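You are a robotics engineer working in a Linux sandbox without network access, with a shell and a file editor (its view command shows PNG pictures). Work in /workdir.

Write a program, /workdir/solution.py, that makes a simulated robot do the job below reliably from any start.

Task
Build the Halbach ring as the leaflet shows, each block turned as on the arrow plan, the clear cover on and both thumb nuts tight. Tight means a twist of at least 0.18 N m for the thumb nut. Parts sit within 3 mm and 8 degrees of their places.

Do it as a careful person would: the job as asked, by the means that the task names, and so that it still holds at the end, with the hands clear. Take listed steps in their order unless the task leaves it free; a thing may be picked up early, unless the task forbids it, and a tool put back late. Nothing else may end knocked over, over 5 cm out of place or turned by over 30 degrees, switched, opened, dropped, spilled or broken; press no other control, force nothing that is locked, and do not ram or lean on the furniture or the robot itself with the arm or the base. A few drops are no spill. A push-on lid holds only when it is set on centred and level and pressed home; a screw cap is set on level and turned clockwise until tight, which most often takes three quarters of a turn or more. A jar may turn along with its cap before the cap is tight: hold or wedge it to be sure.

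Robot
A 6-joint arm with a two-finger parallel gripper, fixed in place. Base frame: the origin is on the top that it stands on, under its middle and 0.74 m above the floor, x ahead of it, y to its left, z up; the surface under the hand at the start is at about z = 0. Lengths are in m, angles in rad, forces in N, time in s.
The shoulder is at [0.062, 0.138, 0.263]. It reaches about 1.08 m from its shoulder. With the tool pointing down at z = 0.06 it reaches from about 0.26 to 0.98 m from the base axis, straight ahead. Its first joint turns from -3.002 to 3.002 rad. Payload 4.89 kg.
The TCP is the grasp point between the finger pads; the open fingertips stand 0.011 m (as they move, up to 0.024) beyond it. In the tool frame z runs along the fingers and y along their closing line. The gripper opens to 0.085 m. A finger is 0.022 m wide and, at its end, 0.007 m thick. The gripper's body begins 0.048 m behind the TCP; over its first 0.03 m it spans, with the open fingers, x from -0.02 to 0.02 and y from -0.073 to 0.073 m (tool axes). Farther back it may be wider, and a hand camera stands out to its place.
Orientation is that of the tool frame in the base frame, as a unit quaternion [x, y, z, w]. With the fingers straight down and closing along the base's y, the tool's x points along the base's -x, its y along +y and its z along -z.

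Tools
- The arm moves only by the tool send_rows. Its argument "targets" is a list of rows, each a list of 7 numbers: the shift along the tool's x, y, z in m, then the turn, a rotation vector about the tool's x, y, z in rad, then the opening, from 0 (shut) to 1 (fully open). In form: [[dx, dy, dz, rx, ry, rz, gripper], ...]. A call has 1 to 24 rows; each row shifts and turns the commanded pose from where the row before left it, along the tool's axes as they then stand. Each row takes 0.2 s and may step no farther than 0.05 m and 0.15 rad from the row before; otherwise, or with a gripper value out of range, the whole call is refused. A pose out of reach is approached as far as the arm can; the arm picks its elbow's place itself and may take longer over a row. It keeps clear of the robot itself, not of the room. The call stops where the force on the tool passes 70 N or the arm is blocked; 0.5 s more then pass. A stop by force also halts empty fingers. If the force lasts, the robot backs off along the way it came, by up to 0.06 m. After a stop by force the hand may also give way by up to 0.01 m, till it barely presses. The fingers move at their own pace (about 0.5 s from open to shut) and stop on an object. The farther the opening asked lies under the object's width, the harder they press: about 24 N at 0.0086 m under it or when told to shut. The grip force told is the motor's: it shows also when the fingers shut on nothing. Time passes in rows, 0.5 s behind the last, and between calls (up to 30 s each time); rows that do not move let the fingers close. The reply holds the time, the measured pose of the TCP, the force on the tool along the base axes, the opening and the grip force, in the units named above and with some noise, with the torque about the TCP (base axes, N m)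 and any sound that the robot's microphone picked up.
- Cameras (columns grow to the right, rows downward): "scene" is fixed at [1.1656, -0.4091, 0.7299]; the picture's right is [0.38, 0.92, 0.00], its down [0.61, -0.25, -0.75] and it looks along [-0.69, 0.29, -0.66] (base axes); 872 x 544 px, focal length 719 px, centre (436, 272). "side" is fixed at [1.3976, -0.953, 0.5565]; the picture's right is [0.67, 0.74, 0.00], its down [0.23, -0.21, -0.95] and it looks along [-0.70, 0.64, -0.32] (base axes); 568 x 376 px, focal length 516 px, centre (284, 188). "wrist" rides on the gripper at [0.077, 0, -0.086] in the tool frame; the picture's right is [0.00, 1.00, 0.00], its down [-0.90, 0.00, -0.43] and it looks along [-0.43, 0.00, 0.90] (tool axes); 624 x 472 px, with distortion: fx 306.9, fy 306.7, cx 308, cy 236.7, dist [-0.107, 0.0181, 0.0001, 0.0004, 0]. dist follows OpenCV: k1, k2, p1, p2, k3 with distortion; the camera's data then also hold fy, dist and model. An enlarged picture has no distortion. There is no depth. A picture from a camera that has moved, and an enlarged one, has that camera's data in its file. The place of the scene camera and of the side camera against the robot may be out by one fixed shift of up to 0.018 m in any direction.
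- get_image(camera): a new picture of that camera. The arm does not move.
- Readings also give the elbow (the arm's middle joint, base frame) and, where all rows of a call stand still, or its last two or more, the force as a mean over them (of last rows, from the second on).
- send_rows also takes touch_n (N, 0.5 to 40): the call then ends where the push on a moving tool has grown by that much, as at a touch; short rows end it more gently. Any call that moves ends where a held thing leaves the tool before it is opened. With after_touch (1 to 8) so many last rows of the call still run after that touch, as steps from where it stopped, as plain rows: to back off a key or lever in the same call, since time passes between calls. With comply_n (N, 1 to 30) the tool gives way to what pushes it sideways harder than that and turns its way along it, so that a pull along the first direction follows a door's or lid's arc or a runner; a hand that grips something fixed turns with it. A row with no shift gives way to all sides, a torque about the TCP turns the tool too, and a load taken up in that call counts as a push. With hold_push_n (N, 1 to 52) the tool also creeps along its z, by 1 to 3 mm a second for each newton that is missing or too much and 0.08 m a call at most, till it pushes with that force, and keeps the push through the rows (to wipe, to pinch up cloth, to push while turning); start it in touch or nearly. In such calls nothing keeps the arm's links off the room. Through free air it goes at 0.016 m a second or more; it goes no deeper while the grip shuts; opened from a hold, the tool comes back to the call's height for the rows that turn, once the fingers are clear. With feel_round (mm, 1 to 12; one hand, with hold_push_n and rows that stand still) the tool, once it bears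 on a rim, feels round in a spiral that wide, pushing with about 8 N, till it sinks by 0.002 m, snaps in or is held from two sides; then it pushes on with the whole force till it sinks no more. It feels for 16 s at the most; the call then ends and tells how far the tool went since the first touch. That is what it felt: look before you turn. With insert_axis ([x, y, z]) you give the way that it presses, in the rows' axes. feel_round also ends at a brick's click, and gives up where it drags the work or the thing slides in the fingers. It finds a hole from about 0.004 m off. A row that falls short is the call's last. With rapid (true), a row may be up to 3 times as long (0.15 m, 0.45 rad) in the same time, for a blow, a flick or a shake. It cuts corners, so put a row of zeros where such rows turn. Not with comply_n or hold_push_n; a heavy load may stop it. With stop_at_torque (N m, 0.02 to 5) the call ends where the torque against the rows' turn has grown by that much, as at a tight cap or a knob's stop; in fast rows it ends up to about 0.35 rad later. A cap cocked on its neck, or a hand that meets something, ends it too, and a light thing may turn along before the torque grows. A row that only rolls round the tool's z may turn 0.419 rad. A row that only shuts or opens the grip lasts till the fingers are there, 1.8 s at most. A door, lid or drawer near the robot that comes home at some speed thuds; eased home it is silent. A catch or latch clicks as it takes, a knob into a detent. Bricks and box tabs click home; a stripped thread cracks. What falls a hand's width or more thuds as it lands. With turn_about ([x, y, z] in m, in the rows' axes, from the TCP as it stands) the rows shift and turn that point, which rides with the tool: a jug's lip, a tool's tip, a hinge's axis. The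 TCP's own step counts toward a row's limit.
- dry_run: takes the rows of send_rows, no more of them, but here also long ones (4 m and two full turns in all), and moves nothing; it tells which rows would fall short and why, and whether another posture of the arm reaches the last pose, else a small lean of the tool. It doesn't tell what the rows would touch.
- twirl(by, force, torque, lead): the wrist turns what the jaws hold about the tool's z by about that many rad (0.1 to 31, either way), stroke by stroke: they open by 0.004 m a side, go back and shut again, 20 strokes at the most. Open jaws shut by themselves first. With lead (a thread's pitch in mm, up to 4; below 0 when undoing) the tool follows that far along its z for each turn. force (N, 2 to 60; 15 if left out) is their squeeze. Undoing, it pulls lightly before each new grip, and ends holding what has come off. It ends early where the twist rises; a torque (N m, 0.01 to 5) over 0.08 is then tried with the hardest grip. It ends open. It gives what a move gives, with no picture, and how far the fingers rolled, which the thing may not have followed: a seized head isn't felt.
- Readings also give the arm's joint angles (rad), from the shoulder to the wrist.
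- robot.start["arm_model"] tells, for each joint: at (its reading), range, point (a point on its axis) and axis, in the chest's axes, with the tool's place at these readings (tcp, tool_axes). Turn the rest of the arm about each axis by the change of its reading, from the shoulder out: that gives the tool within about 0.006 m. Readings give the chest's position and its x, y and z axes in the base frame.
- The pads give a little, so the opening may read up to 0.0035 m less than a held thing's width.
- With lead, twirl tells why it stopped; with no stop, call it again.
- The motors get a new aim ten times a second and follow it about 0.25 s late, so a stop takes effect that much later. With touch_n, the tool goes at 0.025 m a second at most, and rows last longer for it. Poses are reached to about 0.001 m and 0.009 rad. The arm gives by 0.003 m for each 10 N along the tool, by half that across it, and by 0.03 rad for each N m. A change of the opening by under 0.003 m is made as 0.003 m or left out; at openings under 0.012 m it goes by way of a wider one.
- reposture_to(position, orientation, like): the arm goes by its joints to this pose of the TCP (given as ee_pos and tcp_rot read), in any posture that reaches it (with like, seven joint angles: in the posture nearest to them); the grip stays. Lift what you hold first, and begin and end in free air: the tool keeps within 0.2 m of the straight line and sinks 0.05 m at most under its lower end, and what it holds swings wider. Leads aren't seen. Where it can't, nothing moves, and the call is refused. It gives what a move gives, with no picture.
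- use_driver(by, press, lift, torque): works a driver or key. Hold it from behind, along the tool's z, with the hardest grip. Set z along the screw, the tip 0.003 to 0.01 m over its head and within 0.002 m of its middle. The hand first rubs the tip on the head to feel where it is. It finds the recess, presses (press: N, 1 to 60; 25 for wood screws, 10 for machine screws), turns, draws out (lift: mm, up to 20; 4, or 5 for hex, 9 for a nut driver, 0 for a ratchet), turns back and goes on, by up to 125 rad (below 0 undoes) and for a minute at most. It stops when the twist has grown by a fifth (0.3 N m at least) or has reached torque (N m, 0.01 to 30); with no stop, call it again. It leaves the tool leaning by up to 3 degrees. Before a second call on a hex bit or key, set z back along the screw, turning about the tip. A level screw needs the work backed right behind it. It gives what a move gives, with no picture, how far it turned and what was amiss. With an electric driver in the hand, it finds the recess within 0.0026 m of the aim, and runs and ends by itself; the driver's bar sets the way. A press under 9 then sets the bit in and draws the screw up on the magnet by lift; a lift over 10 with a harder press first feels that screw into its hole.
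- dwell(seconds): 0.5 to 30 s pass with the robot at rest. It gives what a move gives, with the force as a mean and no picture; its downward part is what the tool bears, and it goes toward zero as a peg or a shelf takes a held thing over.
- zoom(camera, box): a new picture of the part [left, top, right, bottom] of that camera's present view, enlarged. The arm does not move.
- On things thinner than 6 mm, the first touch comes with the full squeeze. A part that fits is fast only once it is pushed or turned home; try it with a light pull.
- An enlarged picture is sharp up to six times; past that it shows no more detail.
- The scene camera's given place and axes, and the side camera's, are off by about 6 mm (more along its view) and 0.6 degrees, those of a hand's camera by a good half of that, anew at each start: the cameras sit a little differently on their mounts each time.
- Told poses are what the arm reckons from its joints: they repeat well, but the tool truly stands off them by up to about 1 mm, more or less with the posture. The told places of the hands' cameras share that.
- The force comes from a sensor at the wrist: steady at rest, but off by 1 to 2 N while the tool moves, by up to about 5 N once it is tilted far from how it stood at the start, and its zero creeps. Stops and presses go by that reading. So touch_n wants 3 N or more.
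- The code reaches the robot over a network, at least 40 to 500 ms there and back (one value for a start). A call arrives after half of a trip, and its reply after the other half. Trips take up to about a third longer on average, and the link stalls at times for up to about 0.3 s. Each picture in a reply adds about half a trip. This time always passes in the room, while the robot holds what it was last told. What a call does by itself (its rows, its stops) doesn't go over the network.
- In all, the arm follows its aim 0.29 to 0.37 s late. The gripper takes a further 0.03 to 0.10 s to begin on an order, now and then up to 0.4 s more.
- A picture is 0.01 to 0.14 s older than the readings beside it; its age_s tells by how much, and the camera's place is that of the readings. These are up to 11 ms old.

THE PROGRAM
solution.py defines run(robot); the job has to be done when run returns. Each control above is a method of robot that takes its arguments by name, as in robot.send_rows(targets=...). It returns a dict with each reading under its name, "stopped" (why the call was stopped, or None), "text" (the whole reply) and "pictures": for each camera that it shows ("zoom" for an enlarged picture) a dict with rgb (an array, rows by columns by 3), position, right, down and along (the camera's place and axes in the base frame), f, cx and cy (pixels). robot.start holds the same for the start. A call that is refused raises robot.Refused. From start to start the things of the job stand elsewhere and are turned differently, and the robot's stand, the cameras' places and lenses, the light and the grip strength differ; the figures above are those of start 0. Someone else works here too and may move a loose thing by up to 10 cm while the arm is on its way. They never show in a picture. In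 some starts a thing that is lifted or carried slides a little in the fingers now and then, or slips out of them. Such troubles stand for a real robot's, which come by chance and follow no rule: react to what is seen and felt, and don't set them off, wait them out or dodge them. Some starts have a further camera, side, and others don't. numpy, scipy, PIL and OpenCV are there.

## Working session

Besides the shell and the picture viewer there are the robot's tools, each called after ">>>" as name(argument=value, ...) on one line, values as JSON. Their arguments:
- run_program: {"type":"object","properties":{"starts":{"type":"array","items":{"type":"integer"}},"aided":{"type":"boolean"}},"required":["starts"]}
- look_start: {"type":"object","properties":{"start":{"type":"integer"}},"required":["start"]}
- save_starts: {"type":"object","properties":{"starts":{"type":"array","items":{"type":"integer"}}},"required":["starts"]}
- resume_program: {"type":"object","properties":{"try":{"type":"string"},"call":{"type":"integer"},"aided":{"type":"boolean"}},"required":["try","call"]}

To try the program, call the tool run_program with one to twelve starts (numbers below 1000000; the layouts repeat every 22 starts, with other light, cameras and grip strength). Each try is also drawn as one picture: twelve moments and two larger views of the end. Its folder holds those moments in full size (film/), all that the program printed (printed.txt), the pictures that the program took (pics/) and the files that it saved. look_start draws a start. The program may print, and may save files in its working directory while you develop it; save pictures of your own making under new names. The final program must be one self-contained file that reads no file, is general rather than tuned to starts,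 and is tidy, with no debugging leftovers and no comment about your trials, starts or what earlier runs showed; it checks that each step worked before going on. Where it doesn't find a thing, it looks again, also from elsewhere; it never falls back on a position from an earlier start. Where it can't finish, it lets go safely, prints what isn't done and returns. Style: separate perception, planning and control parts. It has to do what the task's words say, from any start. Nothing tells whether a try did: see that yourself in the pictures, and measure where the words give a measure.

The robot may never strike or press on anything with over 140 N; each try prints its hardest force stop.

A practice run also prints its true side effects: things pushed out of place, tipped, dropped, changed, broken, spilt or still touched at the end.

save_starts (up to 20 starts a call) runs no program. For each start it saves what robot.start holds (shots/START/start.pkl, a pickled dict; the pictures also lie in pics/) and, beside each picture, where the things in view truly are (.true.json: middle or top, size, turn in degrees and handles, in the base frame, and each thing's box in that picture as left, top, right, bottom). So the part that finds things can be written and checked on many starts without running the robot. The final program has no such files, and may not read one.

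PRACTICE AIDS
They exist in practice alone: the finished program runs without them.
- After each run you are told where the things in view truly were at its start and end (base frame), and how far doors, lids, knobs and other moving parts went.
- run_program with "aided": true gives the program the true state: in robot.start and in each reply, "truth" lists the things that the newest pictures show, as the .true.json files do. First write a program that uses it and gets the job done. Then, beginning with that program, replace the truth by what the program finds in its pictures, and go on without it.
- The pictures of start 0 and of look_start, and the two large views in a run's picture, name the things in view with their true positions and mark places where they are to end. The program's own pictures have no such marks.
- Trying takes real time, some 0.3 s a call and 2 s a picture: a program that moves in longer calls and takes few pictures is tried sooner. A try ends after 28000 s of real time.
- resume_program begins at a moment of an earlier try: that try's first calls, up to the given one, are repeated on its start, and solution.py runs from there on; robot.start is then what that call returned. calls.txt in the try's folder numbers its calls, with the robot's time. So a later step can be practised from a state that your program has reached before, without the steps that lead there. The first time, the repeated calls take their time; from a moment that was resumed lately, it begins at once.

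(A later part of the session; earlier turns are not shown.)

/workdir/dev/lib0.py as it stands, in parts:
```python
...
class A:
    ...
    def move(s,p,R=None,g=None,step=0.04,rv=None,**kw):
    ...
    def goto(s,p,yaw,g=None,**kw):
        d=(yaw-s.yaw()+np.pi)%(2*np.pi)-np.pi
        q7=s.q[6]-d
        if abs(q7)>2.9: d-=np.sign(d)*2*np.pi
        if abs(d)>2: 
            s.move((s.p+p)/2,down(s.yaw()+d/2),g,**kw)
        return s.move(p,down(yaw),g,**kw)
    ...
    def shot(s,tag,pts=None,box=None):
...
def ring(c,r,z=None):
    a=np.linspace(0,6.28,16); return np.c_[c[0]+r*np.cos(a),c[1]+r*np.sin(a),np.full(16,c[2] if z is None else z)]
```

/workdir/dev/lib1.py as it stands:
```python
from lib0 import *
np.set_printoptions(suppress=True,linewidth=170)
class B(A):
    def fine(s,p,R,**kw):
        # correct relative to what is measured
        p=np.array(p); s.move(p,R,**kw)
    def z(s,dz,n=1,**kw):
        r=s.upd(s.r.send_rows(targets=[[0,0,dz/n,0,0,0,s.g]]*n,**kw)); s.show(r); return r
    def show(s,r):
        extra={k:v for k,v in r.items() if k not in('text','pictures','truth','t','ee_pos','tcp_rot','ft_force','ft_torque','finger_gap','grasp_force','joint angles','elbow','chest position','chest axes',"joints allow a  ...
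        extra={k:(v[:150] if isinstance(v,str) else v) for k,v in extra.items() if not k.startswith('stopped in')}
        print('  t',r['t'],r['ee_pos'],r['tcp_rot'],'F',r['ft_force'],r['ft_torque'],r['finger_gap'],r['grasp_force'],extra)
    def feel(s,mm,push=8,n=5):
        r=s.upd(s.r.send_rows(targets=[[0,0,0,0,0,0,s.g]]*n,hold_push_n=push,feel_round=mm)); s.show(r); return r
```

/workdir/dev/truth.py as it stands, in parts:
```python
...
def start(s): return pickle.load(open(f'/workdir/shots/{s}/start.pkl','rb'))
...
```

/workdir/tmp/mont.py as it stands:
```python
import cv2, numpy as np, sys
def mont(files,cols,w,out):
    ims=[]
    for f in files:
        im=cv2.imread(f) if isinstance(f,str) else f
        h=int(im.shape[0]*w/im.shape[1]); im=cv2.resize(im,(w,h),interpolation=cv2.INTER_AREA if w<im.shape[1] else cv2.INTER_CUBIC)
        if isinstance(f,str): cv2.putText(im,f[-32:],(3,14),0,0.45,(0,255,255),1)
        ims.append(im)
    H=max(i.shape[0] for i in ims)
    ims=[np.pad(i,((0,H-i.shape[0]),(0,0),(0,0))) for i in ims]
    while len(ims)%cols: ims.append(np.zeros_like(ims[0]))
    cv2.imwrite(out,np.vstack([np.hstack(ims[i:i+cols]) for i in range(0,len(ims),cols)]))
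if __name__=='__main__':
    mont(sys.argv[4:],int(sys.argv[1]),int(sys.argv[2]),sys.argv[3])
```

>>> resume_program(try="runs/009_start13", call=57, aided=true)

```text
start 13: the program ran to its end; ended at 442 s after 29 calls; force stops 0; side effects: none; picture: runs/010_start13/film.png
truly, at the start (base frame, m): ring base middle [0.433, -0.252, 0.029], turned 31.0 degrees; arrow block middle [0.544, -0.117, 0.016], turned 14.0 degrees; arrow block middle [0.241, -0.044, 0.016], turned 81.0 degrees; arrow block middle [0.516, -0.068, 0.016], turned -90.0 degrees; arrow block middle [0.497, 0.056, 0.016], turned -75.0 degrees; arrow block middle [0.335, 0.035, 0.016], turned 118.0 degrees; arrow block middle [0.36, 0.083, 0.016], turned -67.0 degrees; arrow block middle [0.574, -0.038, 0.016], turned -75.0 degrees; arrow block middle [0.248, -0.107, 0.016], turned 95.0 degrees; clear cover middle [0.758, -0.408, 0.014], turned -57.0 degrees; thumb nut middle [0.508, -0.414, 0.008], turned -105.0 degrees; thumb nut middle [0.68, -0.135, 0.008], turned 125.0 degrees
truly, at the end (base frame, m): ring base middle [0.431, -0.248, 0.029], turned 31.0 degrees; arrow block middle [0.544, -0.117, 0.016], turned 14.0 degrees; arrow block middle [0.241, -0.044, 0.016], turned 81.0 degrees; arrow block middle [0.516, -0.068, 0.016], turned -90.0 degrees; arrow block middle [0.497, 0.056, 0.016], turned -75.0 degrees; arrow block middle [0.335, 0.035, 0.016], turned 118.0 degrees; arrow block middle [0.36, 0.083, 0.016], turned -67.0 degrees; arrow block middle [0.574, -0.038, 0.016], turned -75.0 degrees; arrow block middle [0.248, -0.107, 0.016], turned 95.0 degrees; clear cover middle [0.426, -0.24, 0.06], turned -149.0 degrees; thumb nut middle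 [0.345, -0.288, 0.059], turned -127.0 degrees; thumb nut middle [0.507, -0.192, 0.059], turned 112.0 degrees; leaflet middle [0.858, -0.111, 0.133], turned -45.0 degrees; arrow plan middle [0.572, 0.177, 0.133], turned -44.0 degrees
, -0.6] 0.026 23.2 [('ring ', [0.431, -0.248, 0.029], 31.0), ('thumb', [0.345, -0.288, 0.059], -127.0), ('thumb', [0.507, -0.192, 0.059], 113.0)] []
0.471 [0.05, -0.17, 0.15] [-1.3, -0.5, -0.5] 0.026 22.4  []
0.506 [0.05, -0.1, 0.17] [-0.8, -0.5, -0.4] 0.026 23.0 [('ring ', [0.431, -0.248, 0.029], 31.0), ('thumb', [0.345, -0.288, 0.059], -127.0), ('thumb', [0.507, -0.192, 0.059], 113.0)] []
0.543 [0.03, -0.07, 0.15] [-0.7, -0.4, 0.4] 0.026 22.0  []
0.579 [0.0, -0.08, 0.13] [-0.5, -0.1, -0.6] 0.0255 23.6 [('ring ', [0.431, -0.248, 0.029], 31.0), ('thumb', [0.345, -0.288, 0.059], -127.0), ('thumb', [0.507, -0.192, 0.059], 113.0)] []
0.611 [-0.02, -0.16, 0.12] [-1.3, 0.2, -0.2] 0.0255 23.2  []
0.644 [-0.09, -0.02, 0.16] [-0.3, 0.4, -0.5] 0.0255 22.4 [('ring ', [0.431, -0.248, 0.029], 31.0), ('thumb', [0.345, -0.288, 0.059], -127.0), ('thumb', [0.507, -0.192, 0.059], 113.0)] []
0.681 [-0.02, -0.06, 0.19] [-0.6, -0.1, 0.0] 0.0253 23.0  []
0.716 [0.03, -0.01, 0.22] [-0.4, -0.3, 0.0] 0.0255 22.8 [('ring ', [0.431, -0.248, 0.029], 31.0), ('thumb', [0.345, -0.288, 0.059], -127.0), ('thumb', [0.507, -0.192, 0.059], 113.0)] []
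0.78 [0.04, -0.03, 0.24] [-0.9, -0.6, -0.4] 0.0255 22.8  []
0.853 [0.1, -0.09, 0.21] [-0.8, -0.8, -0.9] 0.026 23.1 [('ring ', [0.431, -0.248, 0.029], 31.0), ('thumb', [0.345, -0.288, 0.059], -127.0), ('thumb', [0.507, -0.192, 0.059], 113.0)] []
0.922 [0.04, -0.03, 0.16] [0.0, -0.1, -0.4] 0.026 23.3  []
0.998 [0.07, -0.12, 0.11] [-1.4, 0.3, -0.2] 0.0255 23.0 [('ring ', [0.431, -0.248, 0.029], 31.0), ('thumb', [0.345, -0.288, 0.059], -127.0), ('thumb', [0.507, -0.192, 0.059], 112.0)] []
1.066 [-0.01, -0.15, 0.24] [-0.6, 0.4, 0.7] 0.0255 22.8  []
1.134 [0.04, -0.03, 0.26] [-0.4, 2.2, 0.4] 0.0255 22.8 [('ring ', [0.431, -0.248, 0.029], 31.0), ('thumb', [0.345, -0.288, 0.059], -127.0), ('thumb', [0.507, -0.192, 0.059], 112.0)] []
grip 0.0387 0.0 [-0.6, -0.1, -0.5]
t: 441.5
ee_pos: [0.5079, -0.1925, 0.0751]
tcp_rot: [0.793, 0.609, -0.001, -0.001]
ft_force: [-0.6, -0.1, -0.5]
mean force: [-0.32, 0.35, -0.74]
ft_torque: [0.0, -0.08, 0.0]
finger_gap: 0.0387
grasp_force: 0.0
joint angles: [-0.684, 0.405, 0.0, 2.196, 2.597, 1.571, 1.148]
elbow: [0.1939, -0.1011, 0.654]
joints allow a turn about the tool's z of: [1.92, -4.189]
chest position: [-0.0001, -0.0001, 0.263]
chest axes: [[1.0, 0.0, 0.0], [0.0, 1.0, 0.0], [0.0, 0.0, 1.0]] [('ring ', [0.431, -0.248, 0.029], 31.0), ('thumb', [0.345, -0.288, 0.059], -127.0), ('thumb', [0.507, -0.192, 0.059], 112.0)]
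```

```bash
cd /workdir; cat runs/010*/printed.txt | head -8 | cut -c1-250
```

```text
[0.04, -0.08, 0.0] [('ring ', [0.432, -0.249, 0.029], 31.0), ('thumb', [0.345, -0.288, 0.059], -127.0), ('thumb', [0.507, -0.192, 0.059], 114.0)]
grip 0.0255 22.8 [-0.8, 0.2, 0.3]
0.401 [0.0, -0.1, 0.21] [-1.0, -0.3, 0.3] 0.0255 22.7  []
0.442 [0.05, -0.1, 0.21] [-1.0, -0.7, -0.6] 0.026 23.2 [('ring ', [0.431, -0.248, 0.029], 31.0), ('thumb', [0.345, -0.288, 0.059], -127.0), ('thumb', [0.507, -0.192, 0.059], 113.0)] []
0.471 [0.05, -0.17, 0.15] [-1.3, -0.5, -0.5] 0.026 22.4  []
0.506 [0.05, -0.1, 0.17] [-0.8, -0.5, -0.4] 0.026 23.0 [('ring ', [0.431, -0.248, 0.029], 31.0), ('thumb', [0.345, -0.288, 0.059], -127.0), ('thumb', [0.507, -0.192, 0.059], 113.0)] []
0.543 [0.03, -0.07, 0.15] [-0.7, -0.4, 0.4] 0.026 22.0  []
0.579 [0.0, -0.08, 0.13] [-0.5, -0.1, -0.6] 0.0255 23.6 [('ring ', [0.431, -0.248, 0.029], 31.0), ('thumb', [0.345, -0.288, 0.059], -127.0), ('thumb', [0.507, -0.192, 0.059], 113.0)] []
```

```bash
cd /workdir; cat > solution.py <<'E'
import sys,os; sys.path.insert(0,'/workdir/dev')
from lib1 import *
def run(robot):
    a=B(robot); T=robot.start['truth']
    get=lambda n:[t for t in T if t['name']==n]
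    b=np.array(get('ring base')[0]['centre']); out=np.arctan2(b[1],b[0])+np.pi
    a.move(np.r_[a.p[:2],.33]); a.goto(np.r_[b[:2],.33],out)
    a.shot('high',box=[0,0,624,472])
    for k,y in enumerate([out,out+2,out-2]):
        if k==2: a.goto(a.p,out)
        a.goto(np.r_[b[:2],.14],y); a.shot(f'base{k}',ring(b,0.125))
    for n,r,z in [('arrow block',.05,.11),('thumb nut',.05,.11),('clear cover',.15,.14)]:
        L=[t for t in get(n) if .27<np.hypot(t['centre'][0]-.06,t['centre'][1])<.7]
        if not L: continue
        c=np.array(L[0]['centre']); y=np.arctan2(c[1],c[0])+np.pi
        a.goto(np.r_[b[:2],.2],out)
        a.goto(np.r_[c[:2],.2],y); a.goto(np.r_[c[:2],z+.02],y)
        a.shot(n,ring(c,r)); a.goto(np.r_[c[:2],.2],y)
    pickle.dump(dict(start=robot.start,shots=a.shots),open('shots.pkl','wb'))
    for i in range(60): print('.'*60)
E
```

```text
(no output)
```

>>> run_program(starts=[0,2,3,6,14,16], aided=true)

```text
start 0: the program ran to its end; ended at 39 s after 26 calls; force stops 0; side effects: none; picture: runs/011_start0/film.png
truly, at the start (base frame, m): ring base middle [0.508, -0.068, 0.029], turned -2.0 degrees; arrow block middle [0.268, -0.042, 0.016], turned 6.0 degrees; arrow block middle [0.343, -0.048, 0.016], turned 134.0 degrees; arrow block middle [0.587, -0.218, 0.016], turned 119.0 degrees; arrow block middle [0.153, -0.29, 0.016], turned 95.0 degrees; arrow block middle [0.208, -0.176, 0.016], turned -148.0 degrees; arrow block middle [0.357, -0.246, 0.016], turned 81.0 degrees; arrow block middle [0.334, 0.022, 0.016], turned -94.0 degrees; arrow block middle [0.359, -0.127, 0.016], turned 66.0 degrees; clear cover middle [0.73, -0.045, 0.014], turned 90.0 degrees; thumb nut middle [0.844, -0.018, 0.008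], turned 150.0 degrees; thumb nut middle [0.595, -0.277, 0.008], turned -162.0 degrees; leaflet middle [0.684, 0.199, 0.133], turned -5.0 degrees; arrow plan middle [0.276, 0.2, 0.133], turned 0.0 degrees
truly, at the end (base frame, m): ring base middle [0.508, -0.068, 0.029], turned -2.0 degrees; arrow block middle [0.268, -0.042, 0.016], turned 6.0 degrees; arrow block middle [0.343, -0.048, 0.016], turned 134.0 degrees; arrow block middle [0.587, -0.218, 0.016], turned 119.0 degrees; arrow block middle [0.153, -0.29, 0.016], turned 95.0 degrees; arrow block middle [0.208, -0.176, 0.016], turned -148.0 degrees; arrow block middle [0.357, -0.246, 0.016], turned 81.0 degrees; arrow block middle [0.334, 0.022, 0.016], turned -94.0 degrees; arrow block middle [0.359, -0.127, 0.016], turned 66.0 degrees; clear cover middle [0.73, -0.045, 0.014], turned 90.0 degrees; thumb nut middle [0.844, -0.018, 0.008], turned 150.0 degrees; thumb nut middle [0.595, -0.277, 0.008], turned -162.0 degrees; leaflet middle [0.684, 0.199, 0.133], turned -5.0 degrees
...........................................................
............................................................
............................................................
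............................................................
............................................................
............................................................
............................................................
............................................................
............................................................
............................................................
............................................................
............................................................
............................................................
............................................................
............................................................
............................................................
............................................................
............................................................
............................................................
............................................................
............................................................
............................................................
............................................................
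............................................................
............................................................
............................................................
............................................................
............................................................
............................................................
............................................................
............................................................
............................................................
............................................................
............................................................
............................................................
............................................................
............................................................
............................................................
............................................................
............................................................
............................................................

start 2: the program ran to its end; ended at 37 s after 23 calls; force stops 0; side effects: none; picture: runs/011_start2/film.png
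truly, at the start (base frame, m): ring base middle [0.27, -0.504, 0.029], turned -90.0 degrees; arrow block middle [-0.001, -0.368, 0.016], turned -86.0 degrees; arrow block middle [0.18, -0.126, 0.016], turned 51.0 degrees; arrow block middle [0.232, -0.263, 0.016], turned 136.0 degrees; arrow block middle [0.346, -0.311, 0.016], turned -17.0 degrees; arrow block middle [0.076, -0.468, 0.016], turned 164.0 degrees; arrow block middle [0.366, -0.247, 0.016], turned 61.0 degrees; arrow block middle [0.081, -0.29, 0.016], turned 76.0 degrees; arrow block middle [0.233, -0.191, 0.016], turned 170.0 degrees; clear cover middle [0.209, -0.779, 0.014], turned 3.0 degrees; thumb nut middle [0.114, -0.658, 0.008], turned 124.0 degrees; thumb nut middle [0.084, -0.516, 0.008], turned -86.0 degrees; arrow plan middle [0.504, -0.232, 0.133], turned -90.0 degrees
truly, at the end (base frame, m): ring base middle [0.27, -0.504, 0.029], turned -90.0 degrees; arrow block middle [-0.001, -0.368, 0.016], turned -86.0 degrees; arrow block middle [0.18, -0.126, 0.016], turned 51.0 degrees; arrow block middle [0.232, -0.263, 0.016], turned 136.0 degrees; arrow block middle [0.346, -0.311, 0.016], turned -17.0 degrees; arrow block middle [0.076, -0.468, 0.016], turned 164.0 degrees; arrow block middle [0.366, -0.247, 0.016], turned 61.0 degrees; arrow block middle [0.081, -0.29, 0.016], turned 76.0 degrees; arrow block middle [0.233, -0.191, 0.016], turned 170.0 degrees; clear cover middle [0.209, -0.779, 0.014], turned 3.0 degrees; thumb nut middle [0.114, -0.658, 0.008], turned 124.0 degrees; thumb nut middle [0.084, -0.516, 0.008], turned -86.0 degrees; leaflet middle [0.502, -0.69, 0.133], turned -92.0 degrees
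...........................................................
............................................................
............................................................
............................................................
............................................................
............................................................
............................................................
............................................................
............................................................
............................................................
............................................................
............................................................
............................................................
............................................................
............................................................
............................................................
............................................................
............................................................
............................................................
............................................................
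............................................................
............................................................
............................................................
............................................................
............................................................
............................................................
............................................................
............................................................
............................................................
............................................................
............................................................
............................................................
............................................................
............................................................
............................................................
............................................................
............................................................
............................................................
............................................................
............................................................
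............................................................

start 3: the program ran to its end; ended at 40 s after 25 calls; force stops 0; side effects: none; picture: runs/011_start3/film.png
truly, at the start (base frame, m): ring base middle [0.436, 0.228, 0.029], turned 117.0 degrees; arrow block middle [0.707, 0.205, 0.016], turned -26.0 degrees; arrow block middle [0.581, 0.319, 0.016], turned -23.0 degrees; arrow block middle [0.671, 0.282, 0.016], turned -15.0 degrees; arrow block middle [0.537, 0.539, 0.016], turned -97.0 degrees; arrow block middle [0.71, 0.348, 0.016], turned 119.0 degrees; arrow block middle [0.613, 0.054, 0.016], turned 99.0 degrees; arrow block middle [0.758, 0.188, 0.016], turned 95.0 degrees; arrow block middle [0.789, 0.421, 0.016], turned -124.0 degrees; clear cover middle [0.337, -0.078, 0.014], turned -45.0 degrees; thumb nut middle [0.29, -0.212, 0.008], turned 109.0 degrees; thumb nut middle [0.237, 0.086, 0.008], turned 89.0 degrees; arrow plan middle [0.831, 0.068, 0.133], turned -139.0 degrees; leaflet middle [0.55, -0.244, 0.133], turned -133.0 degrees
truly, at the end (base frame, m): ring base middle [0.436, 0.228, 0.029], turned 117.0 degrees; arrow block middle [0.707, 0.205, 0.016], turned -26.0 degrees; arrow block middle [0.581, 0.319, 0.016], turned -23.0 degrees; arrow block middle [0.671, 0.282, 0.016], turned -15.0 degrees; arrow block middle [0.537, 0.539, 0.016], turned -97.0 degrees; arrow block middle [0.71, 0.348, 0.016], turned 119.0 degrees; arrow block middle [0.613, 0.054, 0.016], turned 99.0 degrees; arrow block middle [0.758, 0.188, 0.016], turned 95.0 degrees; arrow block middle [0.789, 0.421, 0.016], turned -124.0 degrees; clear cover middle [0.337, -0.078, 0.014], turned -45.0 degrees; thumb nut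 middle [0.29, -0.212, 0.008], turned 109.0 degrees; thumb nut middle [0.237, 0.086, 0.008], turned 89.0 degrees; leaflet middle [0.55, -0.244, 0.133], turned -133.0 degrees
...........................................................
............................................................
............................................................
............................................................
............................................................
............................................................
............................................................
............................................................
............................................................
............................................................
............................................................
............................................................
............................................................
............................................................
............................................................
............................................................
............................................................
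............................................................
............................................................
............................................................
............................................................
............................................................
............................................................
............................................................
............................................................
............................................................
............................................................
............................................................
............................................................
............................................................
............................................................
............................................................
............................................................
............................................................
............................................................
............................................................
............................................................
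............................................................
............................................................
............................................................
............................................................

start 6: the program ran to its end; ended at 39 s after 28 calls; force stops 0; side effects: none; picture: runs/011_start6/film.png
truly, at the start (base frame, m): ring base middle [0.457, -0.291, 0.029], turned 82.0 degrees; arrow block middle [0.615, -0.315, 0.016], turned -96.0 degrees; arrow block middle [0.681, -0.191, 0.016], turned -78.0 degrees; arrow block middle [0.751, -0.222, 0.016], turned 156.0 degrees; arrow block middle [0.82, -0.382, 0.016], turned -96.0 degrees; arrow block middle [0.448, -0.105, 0.016], turned -171.0 degrees; arrow block middle [0.661, -0.357, 0.016], turned -71.0 degrees; arrow block middle [0.607, -0.15, 0.016], turned -77.0 degrees; arrow block middle [0.625, -0.071, 0.016], turned -53.0 degrees; clear cover middle [0.217, -0.256, 0.014], turned -92.0 degrees; thumb nut middle [0.394, -0.076, 0.008], turned -161.0 degrees; thumb nut middle [0.08, -0.398, 0.008], turned 128.0 degrees; arrow plan middle [0.736, -0.539, 0.133], turned -177.0 degrees; leaflet middle [0.244, -0.547, 0.133], turned 179.0 degrees
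truly, at the end (base frame, m): ring base middle [0.457, -0.291, 0.029], turned 82.0 degrees; arrow block middle [0.615, -0.315, 0.016], turned -96.0 degrees; arrow block middle [0.681, -0.191, 0.016], turned -78.0 degrees; arrow block middle [0.751, -0.222, 0.016], turned 156.0 degrees; arrow block middle [0.82, -0.382, 0.016], turned -96.0 degrees; arrow block middle [0.448, -0.105, 0.016], turned -171.0 degrees; arrow block middle [0.661, -0.357, 0.016], turned -71.0 degrees; arrow block middle [0.607, -0.15, 0.016], turned -77.0 degrees; arrow block middle [0.625, -0.071, 0.016], turned -53.0 degrees; clear cover middle [0.217, -0.256, 0.014], turned -92.0 degrees; thumb nut middle [0.394, -0.076, 0.008], turned -161.0 degrees; thumb nut middle [0.08, -0.398, 0.008], turned 128.0 degrees; leaflet middle [0.244, -0.547, 0.133], turned 179.0 degrees
...........................................................
............................................................
............................................................
............................................................
............................................................
............................................................
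............................................................
............................................................
............................................................
............................................................
............................................................
............................................................
............................................................
............................................................
............................................................
............................................................
............................................................
............................................................
............................................................
............................................................
............................................................
............................................................
............................................................
............................................................
............................................................
............................................................
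............................................................
............................................................
............................................................
............................................................
............................................................
............................................................
............................................................
............................................................
............................................................
............................................................
............................................................
............................................................
............................................................
............................................................
............................................................

start 14: the program ran to its end; ended at 47 s after 28 calls; force stops 0; side effects: none; picture: runs/011_start14/film.png
truly, at the start (base frame, m): ring base middle [0.497, -0.334, 0.029], turned 1.0 degrees; arrow block middle [0.682, -0.316, 0.016], turned 119.0 degrees; arrow block middle [0.666, -0.242, 0.016], turned -143.0 degrees; arrow block middle [0.792, -0.058, 0.016], turned 98.0 degrees; arrow block middle [0.468, -0.165, 0.016], turned -177.0 degrees; arrow block middle [0.91, -0.16, 0.016], turned -75.0 degrees; arrow block middle [0.772, -0.274, 0.016], turned 176.0 degrees; arrow block middle [0.34, -0.243, 0.016], turned -62.0 degrees; arrow block middle [0.82, -0.299, 0.016], turned 89.0 degrees; clear cover middle [0.224, -0.228, 0.014], turned -94.0 degrees; thumb nut middle [0.065, -0.299, 0.008], turned 125.0 degrees; thumb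 nut middle [0.446, -0.117, 0.008], turned -148.0 degrees
truly, at the end (base frame, m): ring base middle [0.497, -0.334, 0.029], turned 1.0 degrees; arrow block middle [0.682, -0.316, 0.016], turned 119.0 degrees; arrow block middle [0.666, -0.242, 0.016], turned -143.0 degrees; arrow block middle [0.792, -0.058, 0.016], turned 98.0 degrees; arrow block middle [0.468, -0.165, 0.016], turned -177.0 degrees; arrow block middle [0.91, -0.16, 0.016], turned -75.0 degrees; arrow block middle [0.772, -0.274, 0.016], turned 176.0 degrees; arrow block middle [0.34, -0.243, 0.016], turned -62.0 degrees; arrow block middle [0.82, -0.299, 0.016], turned 89.0 degrees; clear cover middle [0.224, -0.228, 0.014], turned -94.0 degrees; thumb nut middle [0.065, -0.299, 0.008], turned 125.0 degrees; thumb nut middle [0.446, -0.117, 0.008], turned -148.0 degrees; leaflet middle [0.269, -0.57, 0.133], turned 179.0 degrees
...........................................................
............................................................
............................................................
............................................................
............................................................
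............................................................
............................................................
............................................................
............................................................
............................................................
............................................................
............................................................
............................................................
............................................................
............................................................
............................................................
............................................................
............................................................
............................................................
............................................................
............................................................
............................................................
............................................................
............................................................
............................................................
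............................................................
............................................................
............................................................
............................................................
............................................................
............................................................
............................................................
............................................................
............................................................
............................................................
............................................................
............................................................
............................................................
............................................................
............................................................
............................................................

start 16: the program ran to its end; ended at 42 s after 27 calls; force stops 0; side effects: none; picture: runs/011_start16/film.png
truly, at the start (base frame, m): ring base middle [0.54, 0.082, 0.029], turned -138.0 degrees; arrow block middle [0.67, 0.232, 0.016], turned -64.0 degrees; arrow block middle [0.571, 0.265, 0.016], turned 123.0 degrees; arrow block middle [0.765, 0.203, 0.016], turned 30.0 degrees; arrow block middle [0.402, 0.271, 0.016], turned 89.0 degrees; arrow block middle [0.797, 0.419, 0.016], turned -148.0 degrees; arrow block middle [0.543, 0.317, 0.016], turned 145.0 degrees; arrow block middle [0.762, 0.351, 0.016], turned -157.0 degrees; arrow block middle [0.378, 0.313, 0.016], turned 66.0 degrees; clear cover middle [0.335, -0.054, 0.014], turned -47.0 degrees; thumb nut middle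 [0.335, 0.116, 0.008], turned 114.0 degrees; thumb nut middle [0.319, -0.261, 0.008], turned -62.0 degrees
truly, at the end (base frame, m): ring base middle [0.54, 0.082, 0.029], turned -138.0 degrees; arrow block middle [0.67, 0.232, 0.016], turned -64.0 degrees; arrow block middle [0.571, 0.265, 0.016], turned 123.0 degrees; arrow block middle [0.765, 0.203, 0.016], turned 30.0 degrees; arrow block middle [0.402, 0.271, 0.016], turned 89.0 degrees; arrow block middle [0.797, 0.419, 0.016], turned -148.0 degrees; arrow block middle [0.543, 0.317, 0.016], turned 145.0 degrees; arrow block middle [0.762, 0.351, 0.016], turned -157.0 degrees; arrow block middle [0.378, 0.313, 0.016], turned 66.0 degrees; clear cover middle [0.335, -0.054, 0.014], turned -47.0 degrees; thumb nut middle [0.335, 0.116, 0.008], turned 114.0 degrees; thumb nut middle [0.319, -0.261, 0.008], turned -62.0 degrees; leaflet middle [0.597, -0.222, 0.133], turned -135.0 degrees
...........................................................
............................................................
............................................................
............................................................
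............................................................
............................................................
............................................................
............................................................
............................................................
............................................................
............................................................
............................................................
............................................................
............................................................
............................................................
............................................................
............................................................
............................................................
............................................................
............................................................
............................................................
............................................................
............................................................
............................................................
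............................................................
............................................................
............................................................
............................................................
............................................................
............................................................
............................................................
............................................................
............................................................
............................................................
............................................................
............................................................
............................................................
............................................................
............................................................
............................................................
............................................................
```

```bash
cd /workdir; ls -d runs/*; ls -l --time-style=full-iso runs/01[1-6]*/shots.pkl; python3 tmp/mont.py 7 280 tmp/m1.png $(ls runs/01[1-6]*/pics/*zoom.png)
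```

```text
runs/002_start0
runs/003_start13
runs/004_start13
runs/005_start13
runs/006_start13
runs/007_start13
runs/008_start13
runs/009_start13
runs/010_start13
runs/011_start0
runs/011_start14
runs/011_start16
runs/011_start2
runs/011_start3
runs/011_start6
-rw-r--r-- 1 agent agent 9142791 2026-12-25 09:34:32.498551843 +0000 runs/011_start0/shots.pkl
-rw-r--r-- 1 agent agent 9142551 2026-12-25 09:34:49.878551843 +0000 runs/011_start14/shots.pkl
-rw-r--r-- 1 agent agent 9142559 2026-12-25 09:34:34.346551843 +0000 runs/011_start16/shots.pkl
-rw-r--r-- 1 agent agent 8258260 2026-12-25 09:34:31.874551843 +0000 runs/011_start2/shots.pkl
-rw-r--r-- 1 agent agent 9142238 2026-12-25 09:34:50.454551843 +0000 runs/011_start3/shots.pkl
-rw-r--r-- 1 agent agent 9142791 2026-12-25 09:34:34.134551843 +0000 runs/011_start6/shots.pkl
```

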